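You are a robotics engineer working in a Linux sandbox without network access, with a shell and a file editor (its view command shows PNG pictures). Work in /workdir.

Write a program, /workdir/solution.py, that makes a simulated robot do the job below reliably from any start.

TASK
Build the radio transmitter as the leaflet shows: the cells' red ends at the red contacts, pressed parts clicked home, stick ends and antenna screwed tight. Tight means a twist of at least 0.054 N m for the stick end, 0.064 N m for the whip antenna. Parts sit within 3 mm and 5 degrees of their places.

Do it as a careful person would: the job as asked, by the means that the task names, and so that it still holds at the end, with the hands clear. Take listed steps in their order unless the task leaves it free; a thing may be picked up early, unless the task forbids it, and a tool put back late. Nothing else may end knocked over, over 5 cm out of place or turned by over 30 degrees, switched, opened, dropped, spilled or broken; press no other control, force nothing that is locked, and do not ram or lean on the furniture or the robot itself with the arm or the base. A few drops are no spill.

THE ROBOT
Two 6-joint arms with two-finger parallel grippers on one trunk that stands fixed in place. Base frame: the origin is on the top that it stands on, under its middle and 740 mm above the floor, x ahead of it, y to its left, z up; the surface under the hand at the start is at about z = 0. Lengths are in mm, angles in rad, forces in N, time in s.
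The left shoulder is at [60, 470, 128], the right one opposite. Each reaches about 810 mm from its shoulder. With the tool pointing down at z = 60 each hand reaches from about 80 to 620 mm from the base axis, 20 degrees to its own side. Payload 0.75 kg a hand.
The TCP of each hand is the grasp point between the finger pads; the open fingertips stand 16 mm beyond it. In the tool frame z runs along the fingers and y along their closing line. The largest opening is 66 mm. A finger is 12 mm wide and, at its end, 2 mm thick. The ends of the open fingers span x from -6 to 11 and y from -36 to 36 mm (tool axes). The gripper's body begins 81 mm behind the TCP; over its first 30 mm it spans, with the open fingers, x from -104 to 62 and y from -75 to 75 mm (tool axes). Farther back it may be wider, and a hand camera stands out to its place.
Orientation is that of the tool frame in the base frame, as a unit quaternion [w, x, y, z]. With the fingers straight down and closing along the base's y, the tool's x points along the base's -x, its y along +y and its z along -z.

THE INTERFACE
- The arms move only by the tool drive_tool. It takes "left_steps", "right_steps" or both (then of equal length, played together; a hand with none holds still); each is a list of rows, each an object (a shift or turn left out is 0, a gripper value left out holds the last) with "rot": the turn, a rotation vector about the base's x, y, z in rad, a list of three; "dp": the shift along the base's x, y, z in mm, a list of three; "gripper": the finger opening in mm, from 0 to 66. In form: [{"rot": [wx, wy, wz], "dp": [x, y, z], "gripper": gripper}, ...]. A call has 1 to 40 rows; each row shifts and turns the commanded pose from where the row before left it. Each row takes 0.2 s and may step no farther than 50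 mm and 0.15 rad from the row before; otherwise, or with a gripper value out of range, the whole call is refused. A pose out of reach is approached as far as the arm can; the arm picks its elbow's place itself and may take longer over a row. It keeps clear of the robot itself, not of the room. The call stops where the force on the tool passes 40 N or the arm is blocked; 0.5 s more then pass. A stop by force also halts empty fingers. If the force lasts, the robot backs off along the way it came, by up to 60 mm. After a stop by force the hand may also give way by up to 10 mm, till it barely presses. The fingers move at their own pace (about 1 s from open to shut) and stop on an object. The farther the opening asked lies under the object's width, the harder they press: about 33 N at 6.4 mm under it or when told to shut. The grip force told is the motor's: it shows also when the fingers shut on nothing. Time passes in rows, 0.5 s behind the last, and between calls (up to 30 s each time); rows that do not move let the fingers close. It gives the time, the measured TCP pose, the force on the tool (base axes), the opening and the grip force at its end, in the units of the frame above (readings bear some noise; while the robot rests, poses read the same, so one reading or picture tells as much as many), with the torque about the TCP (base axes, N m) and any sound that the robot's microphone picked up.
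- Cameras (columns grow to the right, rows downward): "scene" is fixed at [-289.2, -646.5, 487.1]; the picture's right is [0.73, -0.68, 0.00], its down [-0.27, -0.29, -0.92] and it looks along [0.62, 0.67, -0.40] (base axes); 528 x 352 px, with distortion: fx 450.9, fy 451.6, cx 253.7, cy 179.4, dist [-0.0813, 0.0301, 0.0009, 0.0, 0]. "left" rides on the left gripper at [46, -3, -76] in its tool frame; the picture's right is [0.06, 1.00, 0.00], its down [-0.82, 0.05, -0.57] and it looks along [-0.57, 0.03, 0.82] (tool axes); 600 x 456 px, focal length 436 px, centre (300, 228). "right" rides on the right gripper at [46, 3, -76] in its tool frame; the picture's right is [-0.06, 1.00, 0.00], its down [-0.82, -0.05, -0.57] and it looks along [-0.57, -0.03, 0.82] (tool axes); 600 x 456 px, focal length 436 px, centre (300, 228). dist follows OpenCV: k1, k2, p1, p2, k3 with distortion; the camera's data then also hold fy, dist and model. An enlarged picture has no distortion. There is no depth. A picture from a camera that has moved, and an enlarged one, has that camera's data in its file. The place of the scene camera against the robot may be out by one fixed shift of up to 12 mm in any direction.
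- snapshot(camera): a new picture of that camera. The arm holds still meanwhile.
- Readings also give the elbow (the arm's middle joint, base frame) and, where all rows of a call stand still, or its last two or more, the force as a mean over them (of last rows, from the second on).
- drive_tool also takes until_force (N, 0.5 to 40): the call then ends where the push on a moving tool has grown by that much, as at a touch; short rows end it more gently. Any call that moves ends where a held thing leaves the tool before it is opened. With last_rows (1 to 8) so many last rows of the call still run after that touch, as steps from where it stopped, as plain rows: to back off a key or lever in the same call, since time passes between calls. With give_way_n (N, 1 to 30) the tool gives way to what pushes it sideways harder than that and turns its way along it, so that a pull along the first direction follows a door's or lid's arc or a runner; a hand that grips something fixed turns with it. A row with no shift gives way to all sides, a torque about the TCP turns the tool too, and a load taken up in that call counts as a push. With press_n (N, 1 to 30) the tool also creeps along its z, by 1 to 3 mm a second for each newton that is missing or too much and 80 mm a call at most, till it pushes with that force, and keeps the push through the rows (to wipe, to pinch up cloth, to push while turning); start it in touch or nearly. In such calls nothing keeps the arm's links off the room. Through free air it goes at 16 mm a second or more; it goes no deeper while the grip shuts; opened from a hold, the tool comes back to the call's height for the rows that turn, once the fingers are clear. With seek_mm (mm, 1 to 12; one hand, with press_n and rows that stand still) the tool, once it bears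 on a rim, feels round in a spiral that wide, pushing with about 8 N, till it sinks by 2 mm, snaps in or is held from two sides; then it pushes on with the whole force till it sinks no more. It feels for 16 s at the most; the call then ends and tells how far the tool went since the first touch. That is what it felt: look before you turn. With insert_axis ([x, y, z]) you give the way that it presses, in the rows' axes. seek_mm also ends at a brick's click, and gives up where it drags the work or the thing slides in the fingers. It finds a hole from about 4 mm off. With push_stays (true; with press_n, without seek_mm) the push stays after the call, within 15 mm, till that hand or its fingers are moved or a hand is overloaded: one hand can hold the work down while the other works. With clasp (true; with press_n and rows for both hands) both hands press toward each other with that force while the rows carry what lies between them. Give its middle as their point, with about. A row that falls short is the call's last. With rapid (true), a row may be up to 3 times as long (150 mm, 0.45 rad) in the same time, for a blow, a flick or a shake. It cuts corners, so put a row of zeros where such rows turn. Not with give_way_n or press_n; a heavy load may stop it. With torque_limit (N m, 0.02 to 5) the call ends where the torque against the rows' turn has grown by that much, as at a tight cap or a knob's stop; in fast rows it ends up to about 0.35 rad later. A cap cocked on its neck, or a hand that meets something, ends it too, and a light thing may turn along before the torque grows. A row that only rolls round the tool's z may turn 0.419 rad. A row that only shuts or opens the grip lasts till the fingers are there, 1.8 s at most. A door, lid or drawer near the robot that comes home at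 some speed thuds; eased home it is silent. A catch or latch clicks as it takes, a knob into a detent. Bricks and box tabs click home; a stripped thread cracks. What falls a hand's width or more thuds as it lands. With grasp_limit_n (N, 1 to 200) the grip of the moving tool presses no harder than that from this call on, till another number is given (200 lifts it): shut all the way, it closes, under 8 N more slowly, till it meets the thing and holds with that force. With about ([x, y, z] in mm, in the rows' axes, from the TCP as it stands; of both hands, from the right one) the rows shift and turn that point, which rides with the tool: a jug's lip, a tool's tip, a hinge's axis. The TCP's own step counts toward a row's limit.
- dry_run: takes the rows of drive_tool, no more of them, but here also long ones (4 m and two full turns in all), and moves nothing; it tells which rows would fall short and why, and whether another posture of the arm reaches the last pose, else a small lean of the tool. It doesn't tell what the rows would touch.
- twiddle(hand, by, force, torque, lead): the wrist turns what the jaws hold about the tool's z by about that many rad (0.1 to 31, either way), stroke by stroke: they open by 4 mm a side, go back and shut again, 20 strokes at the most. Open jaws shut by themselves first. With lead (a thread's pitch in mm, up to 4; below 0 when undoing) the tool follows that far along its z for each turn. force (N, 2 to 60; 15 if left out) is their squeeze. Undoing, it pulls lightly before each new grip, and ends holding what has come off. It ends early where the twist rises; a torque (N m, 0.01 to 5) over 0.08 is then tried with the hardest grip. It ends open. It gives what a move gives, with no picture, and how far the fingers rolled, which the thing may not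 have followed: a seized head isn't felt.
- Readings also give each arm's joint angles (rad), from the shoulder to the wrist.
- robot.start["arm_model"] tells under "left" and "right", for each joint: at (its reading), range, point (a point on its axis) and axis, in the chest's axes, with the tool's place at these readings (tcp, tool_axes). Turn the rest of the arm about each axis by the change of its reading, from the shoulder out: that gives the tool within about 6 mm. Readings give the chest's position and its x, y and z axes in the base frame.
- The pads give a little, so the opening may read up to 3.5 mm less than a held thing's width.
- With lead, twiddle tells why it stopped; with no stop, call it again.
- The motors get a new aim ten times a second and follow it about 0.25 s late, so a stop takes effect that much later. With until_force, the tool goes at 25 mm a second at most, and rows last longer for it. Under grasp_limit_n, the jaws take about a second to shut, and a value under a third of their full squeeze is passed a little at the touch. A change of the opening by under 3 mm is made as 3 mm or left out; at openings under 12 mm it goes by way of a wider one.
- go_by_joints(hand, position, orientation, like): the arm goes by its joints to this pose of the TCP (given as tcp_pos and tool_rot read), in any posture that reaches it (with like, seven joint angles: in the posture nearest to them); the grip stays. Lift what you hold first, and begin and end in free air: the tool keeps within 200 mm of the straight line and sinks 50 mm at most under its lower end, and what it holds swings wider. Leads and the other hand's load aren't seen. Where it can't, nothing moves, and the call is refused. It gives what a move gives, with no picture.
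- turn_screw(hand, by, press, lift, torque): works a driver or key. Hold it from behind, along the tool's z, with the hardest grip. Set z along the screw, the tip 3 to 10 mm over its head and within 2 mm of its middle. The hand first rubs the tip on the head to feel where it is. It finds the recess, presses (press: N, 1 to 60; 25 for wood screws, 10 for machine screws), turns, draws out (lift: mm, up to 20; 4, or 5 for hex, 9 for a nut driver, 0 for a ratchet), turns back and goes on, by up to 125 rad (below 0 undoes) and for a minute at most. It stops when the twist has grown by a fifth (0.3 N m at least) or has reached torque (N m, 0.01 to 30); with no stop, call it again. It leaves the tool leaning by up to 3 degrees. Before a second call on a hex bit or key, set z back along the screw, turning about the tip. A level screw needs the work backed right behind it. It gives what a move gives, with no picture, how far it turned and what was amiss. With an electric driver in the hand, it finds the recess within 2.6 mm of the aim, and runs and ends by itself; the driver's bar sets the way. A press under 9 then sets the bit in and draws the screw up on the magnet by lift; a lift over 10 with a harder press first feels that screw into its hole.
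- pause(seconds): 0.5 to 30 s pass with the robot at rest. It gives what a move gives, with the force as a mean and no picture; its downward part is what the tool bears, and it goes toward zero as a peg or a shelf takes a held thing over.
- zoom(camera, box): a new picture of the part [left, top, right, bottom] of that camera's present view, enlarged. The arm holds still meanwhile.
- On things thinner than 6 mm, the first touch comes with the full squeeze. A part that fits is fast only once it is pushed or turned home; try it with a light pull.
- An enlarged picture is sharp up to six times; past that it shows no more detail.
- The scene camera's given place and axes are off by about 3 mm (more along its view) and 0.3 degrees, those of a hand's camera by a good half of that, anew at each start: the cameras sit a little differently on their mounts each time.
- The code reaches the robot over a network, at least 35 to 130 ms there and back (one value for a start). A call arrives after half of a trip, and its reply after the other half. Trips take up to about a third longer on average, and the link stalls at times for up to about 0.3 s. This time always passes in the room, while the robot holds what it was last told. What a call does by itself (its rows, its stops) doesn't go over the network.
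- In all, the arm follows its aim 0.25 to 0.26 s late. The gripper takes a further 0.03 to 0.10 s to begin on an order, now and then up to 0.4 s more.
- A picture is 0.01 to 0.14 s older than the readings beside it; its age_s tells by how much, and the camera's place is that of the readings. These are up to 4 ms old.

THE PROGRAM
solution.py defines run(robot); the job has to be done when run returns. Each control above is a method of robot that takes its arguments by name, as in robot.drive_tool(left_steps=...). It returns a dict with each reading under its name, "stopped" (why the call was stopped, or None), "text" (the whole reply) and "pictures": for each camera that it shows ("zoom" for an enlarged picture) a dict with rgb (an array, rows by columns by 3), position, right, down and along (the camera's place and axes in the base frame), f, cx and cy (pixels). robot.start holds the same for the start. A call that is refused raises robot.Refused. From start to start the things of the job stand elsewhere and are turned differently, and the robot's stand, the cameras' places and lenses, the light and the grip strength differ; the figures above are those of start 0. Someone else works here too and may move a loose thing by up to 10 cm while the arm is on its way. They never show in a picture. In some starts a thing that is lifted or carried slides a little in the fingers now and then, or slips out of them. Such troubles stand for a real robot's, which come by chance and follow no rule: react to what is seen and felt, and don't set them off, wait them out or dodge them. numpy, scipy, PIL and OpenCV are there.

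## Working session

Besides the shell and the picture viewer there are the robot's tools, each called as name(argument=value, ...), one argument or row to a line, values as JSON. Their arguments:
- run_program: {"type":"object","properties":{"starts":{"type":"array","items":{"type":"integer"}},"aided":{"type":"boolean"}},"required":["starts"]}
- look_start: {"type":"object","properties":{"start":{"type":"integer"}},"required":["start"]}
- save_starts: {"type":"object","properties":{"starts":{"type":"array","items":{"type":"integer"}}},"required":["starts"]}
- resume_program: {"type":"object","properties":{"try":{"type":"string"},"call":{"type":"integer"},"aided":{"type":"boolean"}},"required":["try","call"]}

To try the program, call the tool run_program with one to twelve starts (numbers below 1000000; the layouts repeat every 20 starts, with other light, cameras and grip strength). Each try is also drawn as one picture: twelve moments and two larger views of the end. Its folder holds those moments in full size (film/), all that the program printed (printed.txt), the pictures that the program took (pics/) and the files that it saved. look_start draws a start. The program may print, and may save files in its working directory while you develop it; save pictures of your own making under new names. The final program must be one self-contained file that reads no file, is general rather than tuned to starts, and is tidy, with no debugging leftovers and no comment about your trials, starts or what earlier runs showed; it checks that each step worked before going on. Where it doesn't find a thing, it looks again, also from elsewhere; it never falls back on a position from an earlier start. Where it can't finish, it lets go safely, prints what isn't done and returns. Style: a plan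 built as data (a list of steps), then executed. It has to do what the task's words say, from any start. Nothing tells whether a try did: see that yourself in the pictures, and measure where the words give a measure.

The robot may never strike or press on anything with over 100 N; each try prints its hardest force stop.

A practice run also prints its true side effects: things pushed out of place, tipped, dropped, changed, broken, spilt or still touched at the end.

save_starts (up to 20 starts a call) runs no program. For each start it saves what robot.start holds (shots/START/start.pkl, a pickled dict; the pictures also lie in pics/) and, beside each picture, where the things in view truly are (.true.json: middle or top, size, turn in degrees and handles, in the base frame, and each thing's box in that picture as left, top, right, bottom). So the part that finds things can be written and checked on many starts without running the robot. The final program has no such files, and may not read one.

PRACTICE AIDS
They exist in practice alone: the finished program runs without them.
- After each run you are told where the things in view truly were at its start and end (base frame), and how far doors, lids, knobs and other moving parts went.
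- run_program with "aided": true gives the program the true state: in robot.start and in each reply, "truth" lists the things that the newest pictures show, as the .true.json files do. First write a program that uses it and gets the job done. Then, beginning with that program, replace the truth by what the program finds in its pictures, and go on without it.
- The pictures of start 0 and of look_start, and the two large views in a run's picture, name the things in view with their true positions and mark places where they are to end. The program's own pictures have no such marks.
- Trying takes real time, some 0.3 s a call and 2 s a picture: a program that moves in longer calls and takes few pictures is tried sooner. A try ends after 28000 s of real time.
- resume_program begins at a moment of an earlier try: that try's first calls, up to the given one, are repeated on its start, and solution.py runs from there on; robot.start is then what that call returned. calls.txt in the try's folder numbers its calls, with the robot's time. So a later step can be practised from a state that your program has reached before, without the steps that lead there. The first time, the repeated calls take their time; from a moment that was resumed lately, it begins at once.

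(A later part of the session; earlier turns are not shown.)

```bash
cd /workdir/runs/073_start184; sed -n 1,30p log.txt | cut -c1-250; echo ...; sed -n 186,260p log.txt | cut -c1-250
```

```text
===== first cell real 0 cpu 0 sim 0 MB 208
STATE 13 call 0
case ease 0.15 [244.52  -1.38  -0.33] 178.94
TROUBLE first cell the right hand was held up on its way 
case? right 0.43 0.82 339 [244.72  -1.53   0.16] 178.91
case ease 0.36 [244.72  -1.53   0.16] 178.91
candidates 0.0 [(np.float64(0.87), 9, array([ 174., -448.])), (np.float64(0.85), 9, array([ 147., -121.]))]
inspect cell 9 [ 174.2  -447.73    3.  ] [0.96 0.14 0.96 0.91 0.1  0.9 ] 0.96 106 [ 171.25 -449.13   -1.65] [  0.03   0.03 -90.3 ]
      pic 1
   painted [1.   0.97]
   down 15 [-0.4   0.54 -0.06 -0.3   0.08  0.28] [1.2 0.2 3.2] 0.0
   down 8 [ 0.99 -0.57 -0.35 -0.42  0.04  0.26] [1.4 0.9 3.6] 0.2
   down 4 [ 0.81 -0.75 -0.58 -0.46  0.12  0.17] [1.9 0.  1.8] 0.0
   SAID right stopped in row 3 (right hand): the force on the tool changed by as much as was asked; the commanded pose now lies on the row's line, as far along as t
draw 0.05 [-0.61  0.   -0.8 ] [ 0.72 -0.76  3.01 -0.46  0.05  0.17] [3.7 0.9 2.9]
   drawn [ 7.57 -0.87  0.59 -0.46  0.52  0.12] [-3.6 -0.2  6.5]
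inspect cell 9 [ 171.25 -449.14    0.  ] [0.97 0.08 0.97 0.89 0.05 0.92] 0.97 140 [ 174.74 -449.67   -1.41] [  0.08   0.08 -90.28]
      pic 2
   painted [0.99 0.95]
   down 15 [-0.26  2.14  0.91  0.07 -0.21 -0.24] [1.5 1.4 3.5] 0.15
   down 8 [ 0.34 -0.45  0.45 -0.04 -0.35 -0.45] [1.2 0.9 2.8] 0.0
   down 4 [-1.08 -0.55  0.03 -0.08 -0.29 -0.48] [1.4 0.  3.1] 0.0
   SAID right stopped in row 2 (right hand): the force on the tool changed by as much as was asked; the commanded pose now lies on the row's line, as far along as t
draw 0.06 [-0.61  0.   -0.8 ] [-1.58 -0.55  3.97 -0.09 -0.06 -0.48] [-0.3 -0.9  3.9]
   drawn [ 7.47 -0.65  0.85 -0.16  0.2  -0.6 ] [-1.5  0.9  6.8]
inspect cell 9 [ 174.74 -449.69    0.  ] [0.99 0.1  0.99 0.93 0.08 0.93] 0.99 142 [ 170.88 -449.58   -1.51] [  0.08   0.08 -89.71]
      pic 3
   painted [1.   0.95]
   down 15 [ 0.64  0.78 -0.26  0.13 -0.34  0.06] [1.2 0.5 2.9] 0.0
   down 8 [ 0.61  0.52  1.14  0.12 -0.39  0.11] [0.5 0.7 2.8] 0.0
...
draw 0.06 [-0.43 -0.01 -0.9 ] [-1.79 -1.06  3.09 -0.23  0.22 -0.27] [0.3 1.5 3.8]
   drawn [ 6.46 -1.27  1.43 -0.04  0.02 -0.32] [-3.1  1.3 10.1]
inspect cell 9 [ 184.14 -448.65    0.  ] [0.99 0.1  0.98 0.93 0.05 0.91] 0.99 141 [ 183.4 -449.    -0.7] [  0.08   0.09 -88.91]
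      pic 21
   painted [0.99 0.94]
choose -1.53 17.7 [ 3. -0. 20.] [1. 0. 0.] [1. 0. 0.] pick alone -1.52
   SAID right right hand out of reach, approached as far as the arm can: row 6 (row 6: the arm would meet the robot's body; short by 0.0 mm and 0.052 rad)
   SAID right right hand out of reach, approached as far as the arm can: row 1 (row 1: the arm would meet the robot's body; short by 17.0 mm and 0.017 rad)
travel short right None [  1.34  -0.54 -44.65   0.01   0.     0.04]
TROUBLE first cell the right hand was held up on its way 
case? right 0.44 0.84 349 [244.52  -1.36  -0.03] 178.9
case ease 0.11 [244.52  -1.36  -0.03] 178.9
case ease 0.11 [244.52  -1.36  -0.03] 178.9
candidates 0.0 [(np.float64(0.9), 9, array([ 185., -447.])), (np.float64(0.85), 9, array([ 148., -121.]))]
inspect cell 9 [ 185.19 -447.31    3.  ] [0.99 0.19 0.99 0.91 0.16 0.9 ] 0.99 143 [ 183.22 -448.98   -0.71] [  0.09   0.1  -88.91]
      pic 22
   painted [0.98 0.94]
   down 15 [ 0.18 -0.06 -0.08 -0.18  0.24 -0.19] [ 1.7 -0.7  3.4] 0.9
   down 8 [ 0.09  0.65 -0.   -0.25  0.32 -0.26] [1.8 0.6 3.5] 0.5
   down 4 [ 0.09  0.51 -0.04 -0.34  0.34 -0.39] [1.2 0.2 3.5] 0.5
   SAID right stopped in row 6 (right hand): the force on the tool changed by as much as was asked; the commanded pose now lies on the row's line, as far along as t
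draw 0.06 [-0.43 -0.01 -0.9 ] [ 0.34  0.42 -1.   -0.39  0.41 -0.42] [ 1.2  0.3 -0.3]
   drawn [ 7.51  0.85 -3.68 -0.48  0.86 -0.44] [-4.4  0.2  3. ]
inspect cell 9 [ 183.22 -449.      0.  ] [ 0.97  0.    0.97  0.91 -0.    0.91] 0.97 140 [ 180.81 -449.04   -0.8 ] [  0.08   0.08 -88.88]
      pic 23
   painted [0.99 0.94]
   down 15 [-0.36 -0.21  0.2  -0.13  0.36 -0.11] [ 0.2 -1.3  4.2] 0.8
   down 8 [-0.39  0.32  0.3  -0.18  0.37 -0.13] [ 1.5 -0.1  1.5] 0.0
   down 4 [-0.36  0.24  0.26 -0.22  0.44 -0.16] [ 0.9 -0.6  2.7] 0.0
   SAID right stopped in row 3 (right hand): the force on the tool changed by as much as was asked; the commanded pose now lies on the row's line, as far along as t
draw 0.05 [-0.43 -0.01 -0.9 ] [-0.78  0.3   2.45 -0.21  0.34 -0.17] [ 3.2 -0.3  0.1]
   drawn [ 7.02  0.6   0.54 -0.3   1.07 -0.08] [-3.9 -0.8  2.8]
inspect cell 9 [ 180.81 -449.06    0.  ] [0.97 0.12 0.97 0.93 0.08 0.93] 0.97 140 [ 180.41 -448.7    -0.73] [  0.08   0.08 -88.84]
      pic 24
   painted [0.99 0.94]
   down 15 [ 1.22 -0.63  0.49 -0.02  0.05 -0.21] [ 1.3 -1.   3. ] 0.0
   down 8 [ 0.62 -0.09  0.3  -0.2   0.03 -0.34] [ 0.5 -0.5  2.7] 0.0
   down 4 [-0.57  0.49  0.97 -0.18  0.03 -0.33] [1.3 0.7 2.2] 0.0
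   SAID right stopped in row 4 (right hand): the force on the tool changed by as much as was asked; the commanded pose now lies on the row's line, as far along as t
draw 0.05 [-0.43 -0.01 -0.9 ] [ 0.41  0.72  1.74 -0.21 -0.11 -0.46] [3.  0.3 3. ]
   drawn [ 8.17  0.96  0.02 -0.34  0.57 -0.27] [-3.7 -1.6  5. ]
inspect cell 9 [ 180.41 -448.71    0.  ] [ 0.99  0.    0.99  0.91 -0.    0.91] 0.99 143 [ 180.27 -448.21   -0.89] [  0.07   0.07 -88.72]
      pic 25
   painted [0.99 0.94]
   down 15 [ 1.    0.62  0.09 -0.06  0.15  0.01] [1.  0.7 3.6] 0.6
   down 8 [ 0.43  0.06 -0.31 -0.16  0.15 -0.07] [1.1 1.3 4.1] 1.1
   down 4 [-0.06 -0.49  0.24 -0.22  0.18 -0.21] [2.5 1.  3.7] 0.7
   SAID right stopped in row 3 (right hand): the force on the tool changed by as much as was asked; the commanded pose now lies on the row's line, as far along as t
draw 0.05 [-0.43 -0.01 -0.9 ] [ 0.35 -0.95  1.83 -0.2  -0.07 -0.2 ] [1.1 0.6 4.1]
   drawn [ 8.71 -0.5   0.03 -0.31  0.32 -0.17] [-5.1 -0.4  3.4]
inspect cell 9 [ 180.27 -448.22    0.  ] [0.99 0.14 0.99 0.93 0.11 0.93] 0.99 143 [ 182.4  -448.06   -0.78] [  0.07   0.07 -88.66]
      pic 26
   painted [0.99 0.94]
   down 15 [-0.35 -0.41 -1.04 -0.11  0.09 -0.57] [1.6 0.3 2.8] 0.0
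   down 8 [ 0.02 -0.51  0.6  -0.11  0.01 -0.72] [0.2 0.1 2. ] 0.0
   down 4 [ 0.03 -0.71  0.17 -0.18  0.11 -0.75] [2.2 0.1 3.3] 0.3
   SAID right stopped in row 3 (right hand): the force on the tool changed by as much as was asked; the commanded pose now lies on the row's line, as far along as t
draw 0.06 [-0.43 -0.01 -0.9 ] [ 0.41 -0.51  2.19 -0.27  0.03 -0.81] [ 0.4 -0.4  4.4]
   drawn [11.83 -0.36 -0.24 -0.24 -0.06 -0.92] [-2.3  0.3  7.1]
inspect cell 9 [ 182.4  -448.07    0.  ] [1.   0.08 1.   0.93 0.05 0.93] 1.0 143 [ 186.03 -447.79   -0.96] [  0.08   0.08 -88.59]
      pic 27
   painted [0.99 0.94]
   down 15 [ 0.24  0.22  0.5  -0.29  0.04 -0.26] [0.8 0.5 4. ] 0.7
   down 8 [-0.31  0.01  0.57 -0.34 -0.02 -0.3 ] [0.5 0.2 3. ] 0.0
   down 4 [ 0.31 -0.21  0.74 -0.36 -0.   -0.45] [2.3 0.2 3.2] 0.0
   SAID right stopped in row 5 (right hand): the force on the tool changed by as much as was asked; the commanded pose now lies on the row's line, as far along as t
draw 0.07 [-0.43 -0.01 -0.9 ] [-0.13 -0.45  2.14 -0.42  0.16 -0.46] [ 0.2 -0.3  1.1]
   drawn [ 9.54 -0.42 -0.03 -0.52  0.53 -0.66] [-3.9  0.2  6.2]
inspect cell 9 [ 186.03 -447.81    0.  ] [0.99 0.09 0.99 0.92 0.06 0.92] 0.99 141 [ 186.23 -448.27   -0.97] [  0.05   0.05 -88.62]
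      pic 28
   painted [0.99 0.94]
   down 15 [-0.73 -1.07  1.18 -0.26  0.46  0.01] [ 1.  -1.1  3.7] 0.4
   down 8 [ 0.25  0.83  0.24 -0.32  0.45 -0.1 ] [ 1.4 -0.2  3.5] 0.2
   down 4 [ 0.42  1.17 -0.39 -0.38  0.43 -0.16] [2.  0.5 2.8] 0.0
   SAID right stopped in row 3 (right hand): the force on the tool changed by as much as was asked; the commanded pose now lies on the row's line, as far along as t
```

```bash
cd /workdir/dev; cat arm.py job.py
```

```text
from kin import *
from fit import *
from shapes import *

# ---------------------------------------------------------------- moving and looking

SAG = np.array([0, -15, -8, 0, 0, 0]) * 1e-3  # a resting joint's command minus its angle
PLAY = np.array([2, 9, 5, 2, 2.5, 2.5]) * 1e-3  # how far friction lets the command run ahead of that
STIFFNESS = np.array([70, 265, 235, 30, 50, 10]) * 1e3  # N mm a radian
HAND_CORNERS = np.array([(x, y, z) for x in (-104, 62) for y in (-75, 75) for z in (-81, -130)]
                        + [(x, y, 16) for x in (-3, 9) for y in (-36, 36)], float)
HAND_BALLS = np.array([(0, y, z, radius) for y in (-30, 30) for z, radius in ((-35, 13), (-87, 26), (-165, 64))])


class Trouble(Exception):
    """A step did not go as it should."""


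def camera_of(data):
    axes = np.array([data["right"], data["down"], data["along"]]).T
    return pose(data["position"], Rotation.from_matrix(axes).as_matrix())


def overreach(tool):
    """How far the hand stands out beyond the far edge of the work, where the leaflet leans."""
    x, y, z = apply(tool, np.vstack([HAND_CORNERS, (HAND_CORNERS + HAND_CORNERS[::-1]) / 2])).T
    return max(0.0, float(np.minimum(x - 0.45 * z - 395, 345 - np.abs(y)).max()))


class Arm:
    """One arm with its camera. Poses are true ones: the readings put right by the calibration."""

    def __init__(self, robot, side):
        self.robot, self.side, self.sign = robot, side, 1 if side == "left" else -1
        self.bias, self.way = np.zeros(6), np.zeros(6)  # what the joints' readings lack, and the way each last moved
        self.glide = []  # the upward force that friction feigns while the tool sinks freely
        self.held, self.heard, self.sightings, self.floor = None, [], [], 85.0
        self.lost = {}  # where parts were last known to be before they got loose, by their names
        self.views, self.gone = [], None  # the last survey of its side of the table, and points on what has left since
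        self.stale = True
        self.take(robot.start)
        self.read_mount = inv(forward(side, self.read)) @ camera_of(robot.start["pictures"][side])
        self.mount, self.lens = self.read_mount, Picture(robot.start["pictures"][side])

    def take(self, reply):
        side, sign = self.side, -self.sign
        q = np.array(reply[side + "_joint angles"])[[0, 1, 3, 4, 5, 6]] * (sign, 1, 1, sign, 1, sign)
        miss = np.r_[reply[side + "_tcp_pos"] - forward(side, q)[:3, 3], np.zeros(6)]
        self.read = q + np.linalg.lstsq(np.vstack([jacobian(side, q)[:3], 200 * np.eye(6)]), miss, rcond=None)[0]
        self.width, self.force = reply[side + "_width"], np.array(reply[side + "_contact_force"])
        self.reply = reply
        self.heard += [line[7:] for line in reply["text"].splitlines() if line.startswith("heard: ")]
        [note("   SAID", side, l[:150]) for l in reply["text"].splitlines() if not l.startswith(("left_", "right_", "chest", "time", "stops so", "left joints", "right joints", "pict"))] if reply is not self.robot.start else 0  # dev
        return reply

    @property
    def tool(self):
        return forward(self.side, self.read + self.bias)

    @property
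    def eye(self):
        return self.tool @ self.mount

    def margin(self, tool):
        """How far a pose is from the joints' limits, in rad, and from the arm's own foot, 200 mm counting as one."""
        q = backward(self.side, tool) - self.bias
        balls = apply(forward(self.side, q + SAG), HAND_BALLS[:, :3])
        aside = np.linalg.norm(balls[:, :2] - SHOULDER[self.side][:2], axis=1)
        apart = np.hypot(aside, np.maximum(balls[:, 2] - 43, 0)) - HAND_BALLS[:, 3]
        return float(min((q - LIMITS[0]).min(), (LIMITS[1] - q).min(), (apart.min() - 136) / 200))

    def drive(self, rows, **options):
        reply = self.take(self.robot.drive_tool(**{self.side + "_steps": rows}, **options))
        if self.held and self.width < self.held.width * 0.6 - 1:
            name, self.held = self.held.kind.name, None
            self.lost[name] = self.tool[:3, 3]
            raise Trouble("the %s slipped out of the fingers" % name)
        return reply

    def move(self, goal, pace=45.0, opening=None):
        """One straight move, with each joint's sag and friction allowed for."""
        want = backward(self.side, goal) - self.bias

        def along(start, end, shares):
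            """Poses on the straight line, drawn toward the joints' own path as far as the reach asks for it."""
            a, b = forward(self.side, start)[:3, 3], forward(self.side, end)[:3, 3]
            for bow in (0, 0.5, 1):
                path = [forward(self.side, start + t * (end - start)) for t in shares]
                path = [pose(bow * p[:3, 3] + (1 - bow) * (a + t * (b - a)), p[:3, :3]) for t, p in zip(shares, path)]
                waists, _, elbows = np.array([backward(self.side, p)[:3] for p in path]).T
                if elbows.min() > min(start[2], end[2], LIMITS[0, 2] + 0.1) - 0.02 \
                        and np.abs(waists).max() < max(abs(start[0]), abs(end[0]), LIMITS[1, 0]) + 0.005:
                    break
            return path

        arrival = want - backward(self.side, along(self.read, want, [0.8])[0])
        way = np.where(np.abs(want - self.read) > 6e-4, np.sign(arrival), self.way)
        start, end = self.read + SAG + PLAY * self.way, want + SAG + PLAY * way
        steps = np.array([offset(a, b) for a, b in pairwise(along(start, end, np.linspace(0, 1, 9)))])
        spin = 0.135 if self.held and self.held.kind.radius > 60 else 0.33
        count = int(max(8 * np.linalg.norm(steps[:, :3], axis=1).max() / pace, np.abs(end - start)[:5].max() / 0.17,
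                        8 * np.linalg.norm(steps[:, 3:], axis=1).max() / spin)) + 1
        rows = [{"dp": list(step[:3]), "rot": list(step[3:])}
                for step in (offset(a, b) for a, b in pairwise(along(start, end, np.linspace(0, 1, count + 1))))]
        if opening is not None:
            rows[0]["gripper"] = float(opening)
        self.way, rapid = way, any(norm(row["rot"]) > 0.148 for row in rows)
        rows += [{}] * (1 + rapid)
        for first in range(0, len(rows), 40):
            reply = self.drive(rows[first:first + 40], rapid=rapid)
            if reply["stopped"]:
                break
        return reply

    def shift(self, step, turn=(0, 0, 0), pace=20.0, opening=None, **options):
        """A plain shift of the command, for short ways; the fingers first go to the opening, if one is given."""
        before, height, count = self.read, self.tool[2, 3], int(max(norm(step) / pace, norm(turn) / 0.1)) + 1
        rows = [{"dp": list(np.divide(step, count)), "rot": list(np.divide(turn, count))}] * count
        self.drive(([] if opening is None else [{"gripper": float(min(opening, 66))}]) + rows, **options)
        self.way = np.where(np.abs(self.read - before) > 2e-3, np.sign(self.read - before), self.way)
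        if height - self.tool[2, 3] > max(-0.85 * step[2], 4):
            self.glide = self.glide[-6:] + [self.force[2]]

    def load(self):
        """How hard the tool bears on something under it, after a way down."""
        return max(0.0, self.force[2] - np.median(self.glide or [5.0]))

    def lowest(self, tool):
        """How far the hand, with what it holds, reaches below the TCP."""
        points = [HAND_CORNERS] + ([apply(self.held.in_hand, self.held.corners)] if self.held else [])
        return float(-(np.vstack(points) @ tool[2, :3]).min())

    def travel(self, goal, floor=None, opening=None):
        """Goes to the goal: up, across with the hand above the floor height, and down."""
        here, floor = self.tool, floor or self.floor
        if norm(offset(here, goal)[:2]) > 12 or norm(offset(here, goal)[3:]) > 0.15:
            ends = [pose(Z * max(0.0, floor + self.lowest(t) - t[2, 3])) @ t for t in (here, goal)]
            if ends[0][2, 3] > here[2, 3] + 5:
                self.move(ends[0], pace=25)
            if ends[1][2, 3] > goal[2, 3] + 5:
                self.move(ends[1], opening=opening)
        reply = self.move(goal, pace=30 if self.held else 45, opening=opening)
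        note("travel short", self.side, reply["stopped"], offset(self.tool, goal)) if reply["stopped"] or "reach" in reply["text"] else None  # dev
        if reply["stopped"] or norm(offset(self.tool, goal)[:3]) > 25:
            raise Trouble("the %s hand was held up on its way" % self.side)

    def descend(self, goal, heights, opening=None):
        """Comes down onto the goal by way of these heights, put right at each. False if something is in the way."""
        for k, height in enumerate(heights):
            miss = offset(self.tool, raised(goal, height))
            miss[2] *= not 0 < miss[2] < 3
            turning = k == 0 and miss[2] < -5 and norm(miss[3:]) > 0.008
            self.shift(miss[:3], miss[3:] * turning, opening=None if k else opening)
            note("   down", height, offset(pose(Z * height) @ goal, self.tool) * DEG, self.force, self.load())  # dev
            short = self.tool[2, 3] - goal[2, 3] - height
            if self.reply["stopped"] or (short > max(1.8, 3.5 - height) and self.load() > 6.5):
                return False
        return short < 9

    def comfort(self, tool, lift=0.0):
        """How well a pose, and a lift from it, suit the arm: joints off their limits, away from the leaflet, near."""
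        if lift:
            return min(self.comfort(tool), self.comfort(raised(tool, lift)))
        margin = self.margin(tool)
        roll = abs(backward(self.side, tool)[5] - self.read[5])
        return min(margin, 0.2) - (margin < 0) - 0.005 * overreach(tool) - 0.008 * roll

    def gaze(self, point, distance, azimuths=np.arange(12) * math.pi / 6, leans=(0.6, 0.45), spare=(0,)):
        """The most comfortable pose in which the camera looks at the point; lean 0.6 looks straight down.

        spare lists by how much the distance may grow where the arm has no room otherwise.
        """
        options = []
        for azimuth, lean, more in product(azimuths, leans, spare):
            turn = grip_turn(azimuth, lean)
            tool = pose(point - turn @ (self.mount[:3, 2] * (distance + more) + self.mount[:3, 3]), turn)
            score = self.comfort(tool) - 0.001 * more - 0.2 * abs(lean - leans[0]) - (overreach(tool) > 5)
            options.append((score, tool))
        score, tool = max(options, key=lambda o: o[0])
        return tool if score > -0.5 else None

    def give(self):
        """How the soft joints let the tool shift and turn for each newton that pushes it up."""
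        slope = jacobian(self.side, self.read)
        return slope @ (slope[2] / STIFFNESS)

    def press(self, level, entered, most):
        """Pushes straight down till something clicks or the load is `most`; lightly while the TCP is more than
        `entered` above its level at the end of the way.

        Under the load the tool would drift and lean, so the command is led against that. The push is taken off
        again. Gives how far above `level` the TCP was under the load.
        """
        give, up = self.give(), np.eye(6)[2]
        softness, drift = give[2], give / give[2] - up
        lag, led, blocked = softness * max(self.load() - 2, 0), 0.0, 0.0
        while not self.clicked() and self.force[2] < 36 and self.tool[2, 3] > level - 4 \
                and lag < softness * (most if self.tool[2, 3] < level + entered else min(most, 8)):
            height, down = self.tool[2, 3], 1.5 + blocked
            step = -down * up - drift * (lag + blocked * down - led)
            led = lag + blocked * down
            if self.drive([{"dp": list(step[:3]), "rot": list(step[3:])}, {}])["stopped"]:
                return self.tool[2, 3] - level
            blocked = np.clip(1 - (height - self.tool[2, 3]) / down, 0, 1)
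            lag = max(0.0, lag + down - (height - self.tool[2, 3]))
            note("   press", lag / softness, self.tool[2, 3] - level, self.tool[:2, 3], self.force, self.width)  # dev
        height, step = self.tool[2, 3], lag * up + led * drift
        self.shift(step[:3], step[3:], pace=5)
        return height - level

    def clicked(self):
        return any("snap" in sound or "click" in sound for sound in self.heard)

    def lean(self, force):
        """Bears down with so many newtons more. Gives the turn that the command now has against the tool."""
        step = -self.give() * force
        self.shift(step[:3], step[3:], pace=3)
        return rot(step[3:])

    def twist(self, angle, lead, limit):
        """Turns the held part clockwise about its axis; slowly, if a torque limit is given. True if that stops it."""
        axis = lead @ forward(self.side, self.read + SAG + PLAY * self.way)[:3, 2]
        about = forward(self.side, self.read)[:3, 0] * self.held.in_hand[0, 3]
        pace, options = (0.14, {"torque_limit": limit}) if limit else (0.28, {"rapid": True})
        count = int(angle / pace) + 1
        rows = [{"rot": list(axis * angle / count)}] * count + [{}] * 2
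        stopped = self.drive(rows, about=list(about), **options)["stopped"]
        if stopped and "torque" not in stopped:
            raise Trouble("the %s hand was held up while turning" % self.side)
        return bool(stopped)

    def grip(self, opening, squeeze=200):
        self.drive([{"gripper": float(opening)}, {}], grasp_limit_n=squeeze)

    def let_go(self, opening, lift=35.0):
        self.held = None
        self.shift(lift * Z, pace=10, opening=opening)

    def picture(self, points=None):
        """A picture from the hand's camera, enlarged round the points if they are given."""
        if points is None:
            data = self.robot.snapshot(camera=self.side)["pictures"][self.side]
        else:
            size = self.lens.size
            pixels = np.clip(self.lens.project(apply(inv(self.eye), points)), 0, size)
            half = size / 2 * np.clip((np.ptp(pixels, axis=0) / size).max(), 0.25, 1.0)
            middle = np.clip((pixels.min(0) + pixels.max(0)) / 2, half, size - half)
            box = [int(round(v)) for v in (*(middle - half), *(middle + half))]
            data = self.robot.zoom(camera=self.side, box=box)["pictures"]["zoom"]
        self.read = backward(self.side, camera_of(data) @ inv(self.read_mount))
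        self.last = data  # dev
        return Picture(data)

    def blinds(self):
        """The fingers, and what they hold, in the camera's frame."""
        tool = inv(self.mount)
        out = [([finger], tool @ flat(0, sign * (self.width / 2 - 1.5), 1.5)) for finger, sign in zip(FINGERS, (1, -1))]
        return out + ([(self.held.solids, tool @ self.held.in_hand)] if self.held else [])

    def calibrate(self):
        """Finds the joints' bias and the camera's mount from the sightings of the case, which lies flat on the table.

        Sightings are kept in one list for each place where the case stood. Gives the last of those places.
        """
< truncated lines 265-326 >
... if margin or self.ease(now, seats).min() < 8 else 0  # dev
            if self.ease(now, seats).min() > margin:
                return
            goal = self.best_place(seats)
            if self.reach(goal, seats) < self.reach(now, seats) + 5:
                return
            self.move_case(goal)

    def fetch(self, arm, kind, seat):
        """Gets a part into the hand so that it can go to its seat."""
        if arm.held:
            return
        self.settle_case(0)
        kinds = [kind, LYING[kind]] if kind in LYING else [kind]
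        part = self.locate(self.use(arm), kinds)
        if self.hemmed_in(part):
            self.move_case(self.best_place(self.free_seats(), part.place[:3, 3]))
            part = self.locate(self.use(arm), kinds)
        part = self.into_reach(arm, part, kinds)
        for attempt in range(6):
            if part.kind is not kind:
                part = (self.stand_up if part.kind.axle else self.lay_down)(arm, part, kind)
                continue
            score, grasp, width, turned_seat = self.choose(arm, part, seat)
            alone, easy, easy_width = self.grasps(arm, part)[0]
            if score > (alone - 0.25 if attempt < 2 else min(alone - 0.25, -0.6)):
                part.seat = turned_seat
                return self.pick(arm, part, grasp, width)
            serving = sorted(((self.fitting(arm, kind, seat, *way)[0], way[0]) for way in kind.grasps()),
                             key=lambda s: -s[0])[:6]
            place = self.bare_spot(arm, part, easy, easy_width, kind.rest,
                                   lambda at: max(score + arm.comfort(at @ grasp) for score, grasp in serving))
            part = self.restage(arm, part, easy, easy_width, place, kinds)
        raise Trouble("the %s can't be taken the right way" % kind.name)

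    def insert(self, arm, force):
        """Brings the held part to its seat and pushes it in."""
        part = arm.held
        entered = max(3.5, part.kind.entry * 0.55)
        for _ in range(2):
            arm.heard = []
            height = arm.press(self.present(arm, part.seat)[2, 3], entered, force)
            note("pressed", height, arm.heard)  # dev
            if height < entered or arm.clicked():
                return
            arm.shift((part.kind.entry + 20) * Z, pace=5)
        self.missed.append((inv(self.case) @ arm.tool)[:3, 0])
        raise Trouble("the %s doesn't enter its seat" % part.kind.name)

    def click_in(self, kind, seat, force):
        """The part is pushed in the grip with no more than that force, lest it slide there; then by the fingertips."""
        arm = self.hand(kind.side)
        if not self.placed:
            self.fetch(arm, kind, seat)
            self.insert(arm, force)
            self.release(arm, 6, 35)
        for _ in range(3):
            if not arm.clicked():
                self.push_home(arm, kind, self.placed.seat)
        if not arm.clicked():
            self.give_up_part(arm, "doesn't click home")
        self.finish(arm, 4, 7)

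    def push_home(self, arm, kind, seat):
        """Pushes on the placed part with the fingertips: on its middle, or on its high end if it lies aslant."""
        ways = [raised(seat, z) @ pose(turn=rot(tilt * Y)) for z, tilt in ((2, 0), (5, 0), (4, 0.1), (4, -0.1))]
        at = self.sits(arm, ways, 4, 8)
        if at is None:
            self.give_up_part(arm, "is not in its seat")
        point = max(PUSH_POINTS[kind], key=lambda p: apply(at, p)[2] - 0.03 * abs(p[0]))
        pushes = [pinch(apply(at, point), (seat @ turn)[:3, :3] @ grip_turn(azimuth, lean))
                  for turn, azimuth, lean in product(kind.turns(), ALONG, kind.leans)]
        push = max(pushes, key=lambda p: arm.comfort(self.case @ p, 30) + 3 * (-p[2, 2] - 1))
        arm.travel(raised(self.case @ push, 28), opening=40)
        self.sight(arm, [(kind.solids, self.case @ at)])
        goal = self.case @ push
        arm.descend(goal, (18, 10, 5, 2), 5)
        arm.press(goal[2, 3] - apply(at, point)[2] + apply(seat, point)[2], 20, 36)
        note("pushed", point, offset(seat, at) * DEG, arm.tool[:3, 3], arm.heard)  # dev
        arm.shift(15 * Z, pace=8)
        arm.let_go(50, 15)

    def lay_in(self, kind, seat):
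        arm = self.hand(kind.side)
        if not self.placed:
            self.fetch(arm, kind, seat)
            self.insert(arm, 12)
            self.release(arm, 6, 35)
        self.finish(arm)

    def screw_on(self, kind, seat, torque):
        arm = self.hand(kind.side)
        if not self.placed:
            self.fetch(arm, kind, seat)
            self.insert(arm, 7)
            arm.floor = max(arm.floor, seat[2, 3] + kind.height + 18)
            self.release(arm, 9, 24)
        part = self.placed
        if not part.tight and self.sits(arm, [raised(part.seat, 1.5)], 5, 9) is None:
            self.give_up_part(arm, "doesn't stand on its thread")
        while not part.tight:
            if part.turned > 55:
                raise Trouble("the %s doesn't get tight" % kind.name)
            self.regrip(arm, part)
            self.stroke(arm, part, torque)
        self.finish(arm)

    def release(self, arm, wider, lift):
        self.placed = arm.held
        arm.let_go(self.placed.width + wider, lift)

    def regrip(self, arm, part):
        """Winds the wrist back, sees where the case has crept to, and grips the part on its thread.

        The squeeze is set so that the fingers slip well before the thread could strip.
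        """

        def grasp():
            point, turn = apply(self.case @ part.seat, 5 * Z), grip_turn(0)
            roll = backward(arm.side, pinch(point, turn))[5] - arm.bias[5]
            return pinch(point, turn @ rot(Z * (-ROLL_RANGE - roll)))

        go = arm.move if norm(offset(arm.tool, grasp())[:2]) < 20 else arm.travel
        go(raised(grasp(), 24), opening=part.width + 24)
        self.sight(arm, [(part.solids, self.case @ part.seat)])
        if not arm.descend(grasp(), (14, 7, 3, 0), part.width + 10):
            raise Trouble("the fingers met something beside the %s" % part.kind.name)
        arm.grip(0, 25 if part.turned < 26 else 33)
        note("regrip", arm.width, offset(grasp(), arm.tool) * DEG)  # dev
        if abs(arm.width - part.width) > 3:
            missing = arm.width < 6
            arm.let_go(part.width + 10)
            if missing:
                self.give_up_part(arm, "has left its thread")
            raise Trouble("the fingers missed the %s" % part.kind.name)
        part.in_hand, arm.held = inv(arm.tool) @ self.case @ part.seat, part

    def stroke(self, arm, part, torque):
        """Turns the gripped part through the wrist's range, or till it is tight, and lets go.

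        The fingers hold about twice the torque wanted, so it is tight when they slip round it at the thread's end.
        They have done so when they have worked their way down, or have been turned well on after that torque has
        stopped the wrist twice.
        """
        lead, top = arm.lean(4), 0.0
        while arm.read[5] < ROLL_RANGE - 0.3 and not part.tight:
            roll, ending, felt = arm.read[5], part.turned > FREE_RUN, len(part.stops) > 1
            limit = 4 * torque if felt else ending * (torque + 0.02)
            stopped = arm.twist(min(0.9 if ending else 1.8, ROLL_RANGE - roll), lead, limit)
            part.turned += arm.read[5] - roll
            part.stops += [part.turned] * stopped
            top = max(top, arm.tool[2, 3])
            turned_on = felt and (stopped or part.turned > max(part.stops[1] + 0.6, THREAD - 0.4))
            part.tight = turned_on or (part.turned > THREAD and top - arm.tool[2, 3] > 2.8)
            note("   twist", part.turned, arm.reply[arm.side + "_torque"][2], arm.tool[:3, 3], arm.force, arm.width, "STOP" * stopped, true_yaw(arm, part, self.case) if part.turned > FREE_RUN else "")  # dev
            if stopped and not part.tight:
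                lead = arm.lean(4)
        if not part.tight:
            arm.lean(-4)
        arm.let_go(part.width + 9, 35 if part.tight else 24)
        note("   after", true_yaw(arm, part, self.case)) if part.tight else 0  # dev

    def give_up_part(self, arm, why):
        """Takes the placed part to be loose again, so that it is looked for on the case."""
        name, self.placed = self.placed.kind.name, None
        arm.lost[name] = self.case[:3, 3]
        raise Trouble("the %s %s" % (name, why))

    def sits(self, arm, ways, shift, tilt):
        """The placed part's pose on the case, if it is within so many mm and degrees of one of these poses; else None.

        It is looked at from where the hand is, then from above.
        """
        kind = self.placed.kind
        for afresh in False, True:
            if afresh:
                middle = apply(self.case @ ways[0], kind.corners.mean(0))
                goal = arm.gaze(middle, 200, leans=(0.45, 0.3, 0.6), spare=(0, 50))
                arm.travel(arm.tool if goal is None else goal, opening=66)
            self.sight(arm, [(kind.solids, self.case @ ways[0])])
            view, fits, blinds = View(arm, kind.box(self.case @ ways[0], 10)), [], [(self.solids, self.case)]
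            for way, doubt in product(ways, (1, 2.5)):
                found = view.fit(kind.solids, self.case @ way, doubt, spread((2, 2, 1), 2), 5, blinds)
                fits.append((found, offset(way, inv(self.case) @ found.place)))
            found, miss = max(fits, key=lambda f: f[0].share - 0.06 * norm(f[1][:3]))
            note("set", found.share, found.count, miss * DEG)  # dev
            save_overlay(view, kind.solids, found, "set")  # dev
            near = norm(miss[:3]) < shift and norm(miss[3:5]) < math.radians(tilt)
            if near and found.share > (0.3 if afresh else 0.45):
                return inv(self.case) @ found.place
        return None

    def finish(self, arm, shift=3, tilt=5):
        """Checks the placed part and counts it as a piece of the case from now on."""
        kind, seat = self.placed.kind, self.placed.seat
        if self.sits(arm, [seat], shift, tilt) is None:
            self.give_up_part(arm, "doesn't sit right")
        self.mounted.setdefault(kind, []).append(seat)
        self.solids = self.solids[len(CASE_FLOOR) * (kind is PLATE):] + [solid.moved(seat) for solid in kind.solids]
        self.points = np.vstack([self.points, apply(seat, kind.points)])
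        self.placed = None
        self.forget()

    def rise(self, arm):
        """Gets the hand up out of the work; a part that is in its seat stays there."""
        if arm.held and arm.held is self.placed:
            arm.let_go(arm.held.width + 9)
        arm.move(raised(arm.tool, max(0.0, arm.floor + arm.lowest(arm.tool) - arm.tool[2, 3])), pace=15)

    def regroup(self, thorough):
        """After a trouble: gets the hand clear and takes stock. A held part is kept unless it is to be thorough."""
        arm = self.busy
        arm.stale = True
        self.rise(arm)
        if arm.held and arm.held.seat is None:
            self.put_aside(arm)
        if arm.held:
            self.use(self.other(arm))
        else:
            self.find_case(arm)
        for arm in self.arms:
            if arm.held and thorough:
                self.put_aside(self.use(arm))
                self.find_case(arm)
        if self.left.views and self.right.views:
            self.settle_case(0)

    def withdraw(self):
        """Sets down what the hands still hold, and takes them away from the work."""
        self.rise(self.busy)
        for arm in self.busy, self.other(self.busy):
            if arm.held:
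                self.put_aside(arm)
            self.park(arm)


# ---------------------------------------------------------------- the plan


class Step:
    def __init__(self, name, action, **details):
        self.name, self.action, self.details = name, action, details


PLAN = [
    Step("look round with the left hand", Builder.learn, side="left"),
    Step("look round with the right hand", Builder.learn, side="right"),
    Step("set the case within reach", Builder.settle_case, margin=10),
    Step("first cell", Builder.click_in, kind=CELL, seat=flat(-42, -38, 10.3), force=12),
    Step("second cell", Builder.click_in, kind=CELL, seat=flat(42, -38, 10.3), force=12),
    Step("radio module", Builder.click_in, kind=MODULE, seat=flat(0, 16, 6.5), force=15),
    Step("red gimbal", Builder.lay_in, kind=RED, seat=flat(-50, 20, 6.5)),
    Step("blue gimbal", Builder.lay_in, kind=BLUE, seat=flat(50, 20, 6.5)),
    Step("face plate", Builder.click_in, kind=PLATE, seat=flat(0, 0, 30), force=34),
    Step("screen", Builder.click_in, kind=SCREEN, seat=flat(0, -36, 33.1), force=7),
    Step("first trim knob", Builder.click_in, kind=KNOB, seat=flat(-74, 54, 35), force=20),
    Step("second trim knob", Builder.click_in, kind=KNOB, seat=flat(74, 54, 35), force=20),
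    Step("first stick end", Builder.screw_on, kind=STICK, seat=flat(-50, 20, 42.1), torque=0.054),
    Step("second stick end", Builder.screw_on, kind=STICK, seat=flat(50, 20, 42.1), torque=0.054),
    Step("whip antenna", Builder.screw_on, kind=ANTENNA, seat=flat(0, 54, 35.1), torque=0.064),
]
CLEAR_HANDS = Step("clear the hands", Builder.withdraw)
TRIES = 6


def carry_out(builder, step, refusal):
    """Does one step, again after a trouble. False if it can't be done."""
    for attempt in range(TRIES):
        try:
            if attempt and step is not CLEAR_HANDS:
                builder.regroup(thorough=attempt > 1)
            step.action(builder, **step.details)
            return True
        except (Trouble, refusal, ValueError, cv2.error) as trouble:
            print("%s: %s" % (step.name, trouble))
            note("TROUBLE", step.name, trouble, "" if isinstance(trouble, Trouble) else traceback.format_exc())  # dev
    return False


def run(robot):
    robot = Counted(robot); LOG.append(open("log.txt", "w")); t0, c0 = time.time(), time.process_time()  # dev
    if RESUME: robot.start = dict(robot.start, pictures=pickle.load(open("/workdir/shots/0/start.pkl", "rb"))["pictures"])  # dev
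    builder, todo = Builder(robot), list(PLAN)
    if RESUME: builder, more = load_state(robot, RESUME); todo = PLAN[more["n"]:]  # dev
    if HACK: exec(HACK)  # dev
    def mark(): note("=====", todo[0].name if todo else "clear", "real", round(time.time() - t0), "cpu", round(time.process_time() - c0), "sim", robot.t, "MB", resource.getrusage(0).ru_maxrss // 1000); dump_state(builder, len(PLAN) - len(todo), n=len(PLAN) - len(todo))  # dev
    mark()  # dev
    while todo and carry_out(builder, todo[0], robot.Refused):
        todo.pop(0)
        mark()  # dev
    if not carry_out(builder, CLEAR_HANDS, robot.Refused):
        todo.append(CLEAR_HANDS)
    print("not done: " + ", ".join(step.name for step in todo) if todo else "the transmitter is built")
    note("===== end real", round(time.time() - t0), "cpu", round(time.process_time() - c0), "sim", robot.t)  # dev
```

```bash
cd /workdir/dev; sed -n 255,300p work.py; cd ../runs/073_start184; grep -n -E "^inspect|^draw|drawn|TROUBLE|choose|gripped" log.txt | sed -n 62,150p | cut -c1-200
```

```text
            if kind.axle and abs(gaps[0] - gaps[1]) > 1 and abs(grasp[1, 1]) > 0.9:
                self.draw(arm, part, arm.tool[:3, 1] * np.sign(gaps[0] - gaps[1]))
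            raise Trouble("the fingers don't get hold of the %s" % kind.name)
        arm.held, part.width, part.pinched = part, width, apply(grasp, (3, 0, 16))
        arm.gone = np.vstack([arm.gone, apply(part.place, kind.points)])
        arm.lost.pop(kind.name, None)
        self.tall = {other: points for other, points in self.tall.items() if other.name != kind.name}
        arm.shift(22 * Z, pace=6)
        if kind.side and self.on_case(part.place[:3, 3]):
            self.check_free(arm)

    def check_free(self, arm):
        """Makes sure that the case hasn't come up along with a part that was taken out of it."""
        try:
            self.sight(arm)
        except Trouble:
            part = arm.held
            arm.shift(-26 * Z, pace=3, until_force=8)
            arm.let_go(part.width + 6)
            arm.lost[part.kind.name] = self.case[:3, 3]
            raise Trouble("the %s is stuck in the case" % part.kind.name) from None

    def draw(self, arm, part, way):
        """Rolls or slides a part some millimetres that way under the shut fingertips."""
        kind, touches = part.kind, []
        for along, azimuth, lean in product((0, -0.7, 0.7)[:3 if kind.axle else 1], ALONG, (0, 0.25, -0.25, 0.45, 0.65)):
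            turn = grip_turn(heading(way) + azimuth, lean)
            middle = apply(part.place, (along * kind.corners[:, 0].max(), 0, kind.height - kind.axle))
            at = pinch(middle - kind.axle * turn[:, 2], turn)
            touches.append((arm.comfort(at) + 3 * min(arm.margin(at), 0.04) - 0.4 * abs(lean) - 0.08 * abs(along)
                            - (room(at, 0, part.around).min() < -5), at))
        goal = max(touches, key=lambda t: t[0])[1]
        arm.travel(raised(goal, 25), opening=0)
        arm.descend(goal, (15, 8, 4))
        arm.shift(-10 * Z, pace=1.5, until_force=3)
        note("draw", arm.margin(goal), goal[:3, 2], offset(goal, arm.tool) * DEG, arm.force)  # dev
        edge = goal[:3, 0] * np.sign(goal[:3, 0] @ way)  # a round part rolls along the fingertips' edge, too
        arm.shift(6.5 * (way + (edge if kind.axle else way)), pace=3)
        note("   drawn", offset(goal, arm.tool) * DEG, arm.force)  # dev
        arm.shift(30 * Z)
        self.bumps = []

    def into_reach(self, arm, part, kinds):
        """Draws a part that no grasp reaches, as at the arm's own foot, to where one does."""
        for _ in range(20):
            take = part.place @ self.grasps(arm, part)[0][1]
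188:inspect cell 9 [ 184.14 -448.65    0.  ] [0.99 0.1  0.98 0.93 0.05 0.91] 0.99 141 [ 183.4 -449.    -0.7] [  0.08   0.09 -88.91]
191:choose -1.53 17.7 [ 3. -0. 20.] [1. 0. 0.] [1. 0. 0.] pick alone -1.52
195:TROUBLE first cell the right hand was held up on its way 
200:inspect cell 9 [ 185.19 -447.31    3.  ] [0.99 0.19 0.99 0.91 0.16 0.9 ] 0.99 143 [ 183.22 -448.98   -0.71] [  0.09   0.1  -88.91]
207:draw 0.06 [-0.43 -0.01 -0.9 ] [ 0.34  0.42 -1.   -0.39  0.41 -0.42] [ 1.2  0.3 -0.3]
208:   drawn [ 7.51  0.85 -3.68 -0.48  0.86 -0.44] [-4.4  0.2  3. ]
209:inspect cell 9 [ 183.22 -449.      0.  ] [ 0.97  0.    0.97  0.91 -0.    0.91] 0.97 140 [ 180.81 -449.04   -0.8 ] [  0.08   0.08 -88.88]
216:draw 0.05 [-0.43 -0.01 -0.9 ] [-0.78  0.3   2.45 -0.21  0.34 -0.17] [ 3.2 -0.3  0.1]
217:   drawn [ 7.02  0.6   0.54 -0.3   1.07 -0.08] [-3.9 -0.8  2.8]
218:inspect cell 9 [ 180.81 -449.06    0.  ] [0.97 0.12 0.97 0.93 0.08 0.93] 0.97 140 [ 180.41 -448.7    -0.73] [  0.08   0.08 -88.84]
225:draw 0.05 [-0.43 -0.01 -0.9 ] [ 0.41  0.72  1.74 -0.21 -0.11 -0.46] [3.  0.3 3. ]
226:   drawn [ 8.17  0.96  0.02 -0.34  0.57 -0.27] [-3.7 -1.6  5. ]
227:inspect cell 9 [ 180.41 -448.71    0.  ] [ 0.99  0.    0.99  0.91 -0.    0.91] 0.99 143 [ 180.27 -448.21   -0.89] [  0.07   0.07 -88.72]
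234:draw 0.05 [-0.43 -0.01 -0.9 ] [ 0.35 -0.95  1.83 -0.2  -0.07 -0.2 ] [1.1 0.6 4.1]
235:   drawn [ 8.71 -0.5   0.03 -0.31  0.32 -0.17] [-5.1 -0.4  3.4]
236:inspect cell 9 [ 180.27 -448.22    0.  ] [0.99 0.14 0.99 0.93 0.11 0.93] 0.99 143 [ 182.4  -448.06   -0.78] [  0.07   0.07 -88.66]
243:draw 0.06 [-0.43 -0.01 -0.9 ] [ 0.41 -0.51  2.19 -0.27  0.03 -0.81] [ 0.4 -0.4  4.4]
244:   drawn [11.83 -0.36 -0.24 -0.24 -0.06 -0.92] [-2.3  0.3  7.1]
245:inspect cell 9 [ 182.4  -448.07    0.  ] [1.   0.08 1.   0.93 0.05 0.93] 1.0 143 [ 186.03 -447.79   -0.96] [  0.08   0.08 -88.59]
252:draw 0.07 [-0.43 -0.01 -0.9 ] [-0.13 -0.45  2.14 -0.42  0.16 -0.46] [ 0.2 -0.3  1.1]
253:   drawn [ 9.54 -0.42 -0.03 -0.52  0.53 -0.66] [-3.9  0.2  6.2]
254:inspect cell 9 [ 186.03 -447.81    0.  ] [0.99 0.09 0.99 0.92 0.06 0.92] 0.99 141 [ 186.23 -448.27   -0.97] [  0.05   0.05 -88.62]
261:draw 0.07 [-0.43 -0.01 -0.9 ] [ 1.29  1.27  1.41 -0.37  0.24 -0.18] [0.4 0.5 4.4]
262:   drawn [11.16  1.75 -0.65 -0.38  0.42 -0.21] [-4.6 -0.8  4.8]
263:inspect cell 9 [ 186.23 -448.28    0.  ] [0.99 0.06 0.28 0.93 0.04 0.37] 0.99 144 [ 193.45 -447.6    -0.85] [  0.08   0.08 -88.54]
270:draw 0.06 [-0.25 -0.01 -0.97] [-1.59 -1.19  2.13  0.08  0.56  0.08] [-0.8  0.5 -0.8]
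271:   drawn [ 7.75 -1.04  0.73 -0.07  0.87  0.02] [-4.7 -0.5  4.1]
272:inspect cell 9 [ 193.45 -447.61    0.  ] [0.99 0.1  0.41 0.91 0.13 0.36] 0.99 141 [ 187.15 -447.61   -1.12] [  0.05   0.05 -88.46]
279:draw 0.03 [-0.25 -0.01 -0.97] [-0.4  -0.23  2.   -0.36  0.13 -0.68] [-0.7 -0.4  1. ]
280:   drawn [ 8.95  0.05  0.53 -0.44  0.37 -0.57] [-3.2  1.   7.6]
281:inspect cell 9 [ 187.15 -447.62    0.  ] [1.   0.12 0.05 0.93 0.1  0.32] 1.0 144 [ 195.07 -447.49   -0.81] [  0.06   0.07 -88.47]
288:draw 0.07 [-0.25 -0.01 -0.97] [-0.29  1.14  1.78 -0.25  0.15 -0.16] [1.7 0.1 4.8]
289:   drawn [ 9.21  1.91  0.97 -0.36  0.51 -0.19] [-5.  -1.1  0. ]
290:inspect cell 9 [ 195.07 -447.51    0.  ] [0.99 0.06 0.99 0.92 0.04 0.92] 0.99 140 [ 199.51 -447.31   -1.37] [  0.08   0.08 -88.37]
297:draw 0.09 [-0.25 -0.01 -0.97] [ 0.15 -0.34  2.2  -0.53  0.33 -0.52] [-1.3 -0.5 -1. ]
298:   drawn [ 8.52  0.24  1.16 -0.64  0.79 -0.39] [-4.2 -0.6  2.8]
299:inspect cell 9 [ 199.51 -447.32    0.  ] [ 0.9   0.    0.97  0.84 -0.    0.91] 0.97 139 [ 205.13 -446.82   -1.25] [  0.04   0.04 -88.33]
306:draw 0.05 [ 0.  0. -1.] [ 1.26 -0.19  1.97 -0.08  0.05 -0.29] [ 4.2  0.  -2.1]
307:   drawn [10.47 -1.19  1.88 -0.17  0.21 -0.32] [-4.2 -0.3  6.2]
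308:inspect cell 9 [ 205.13 -446.83    0.  ] [1.   0.07 0.99 0.93 0.05 0.94] 1.0 141 [ 201.08 -448.     -1.11] [  0.07   0.07 -88.44]
315:draw 0.03 [ 0.  0. -1.] [ 0.43  0.78  1.48 -0.38  0.48 -0.23] [ 0.7 -0.3 -0.9]
316:   drawn [ 8.32  0.14  1.79 -0.42  0.75 -0.18] [-6.1 -0.1  1. ]
317:inspect cell 9 [ 201.08 -448.01    0.  ] [ 0.99  0.    0.99  0.93 -0.    0.94] 0.99 139 [ 206.08 -447.68   -1.39] [  0.07   0.07 -88.41]
324:draw 0.05 [ 0.  0. -1.] [ 0.82 -0.32  1.92 -0.34  0.13 -0.33] [0.8 0.  0.4]
325:   drawn [11.58 -0.23  2.2  -0.4   0.17 -0.24] [-4.  -0.5  5.1]
326:inspect cell 9 [ 206.08 -447.7     0.  ] [0.99 0.04 0.37 0.94 0.02 0.33] 0.99 143 [ 217.4  -447.38   -1.02] [  0.07   0.07 -88.37]
329:choose -0.93 17.7 [-0.87 -0.   18.76] [0.97 0.   0.25] [1. 0. 0.] pick alone -0.03
336:gripped 16.8 17.7 [1.1 0.1 3.9]
341:inspect cell 9 [ 384.12 -431.89    0.  ] [0.99 0.02 0.99 0.94 0.02 0.94] 0.99 108 [ 383.96 -431.77   -0.56] [ -0.11   0.   179.24]
344:choose 0.35 17.7 [ 3. -0. 20.] [1. 0. 0.] [1. 0. 0.] pick alone 0.36
350:gripped 16.8 17.7 [3.6 1.  5.6]
393:inspect cell 9 [ 185.19 -447.31    3.  ] [ 0. -0.  0.  0.  0.  0. -0. -0.] 0.0 0 [ 185.19 -447.31    3.  ] [  0.     0.   -90.01]
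395:inspect cell 9 [ 147.92 -121.19    3.  ] [1.   0.18 0.16 0.94 0.18 0.16] 1.0 138 [ 143.49 -118.34   -1.5 ] [   0.07    0.04 -112.33]
398:choose -0.96 17.7 [-0.87 -0.   18.76] [0.97 0.   0.25] [1. 0. 0.] pick alone 0.03
405:gripped 16.8 17.7 [0.2 5.6 7.6]
410:inspect cell 9 [ 148.98 -216.54    0.  ] [0.98 0.06 0.97 0.92 0.04 0.92] 0.98 108 [ 148.74 -217.42   -1.67] [   0.04    0.   -179.9 ]
413:choose 0.25 17.7 [-0.87 -0.   18.76] [0.97 0.   0.25] [1. 0. 0.] pick alone 0.31
419:gripped 16.8 17.7 [-0.1  1.   5.9]
```

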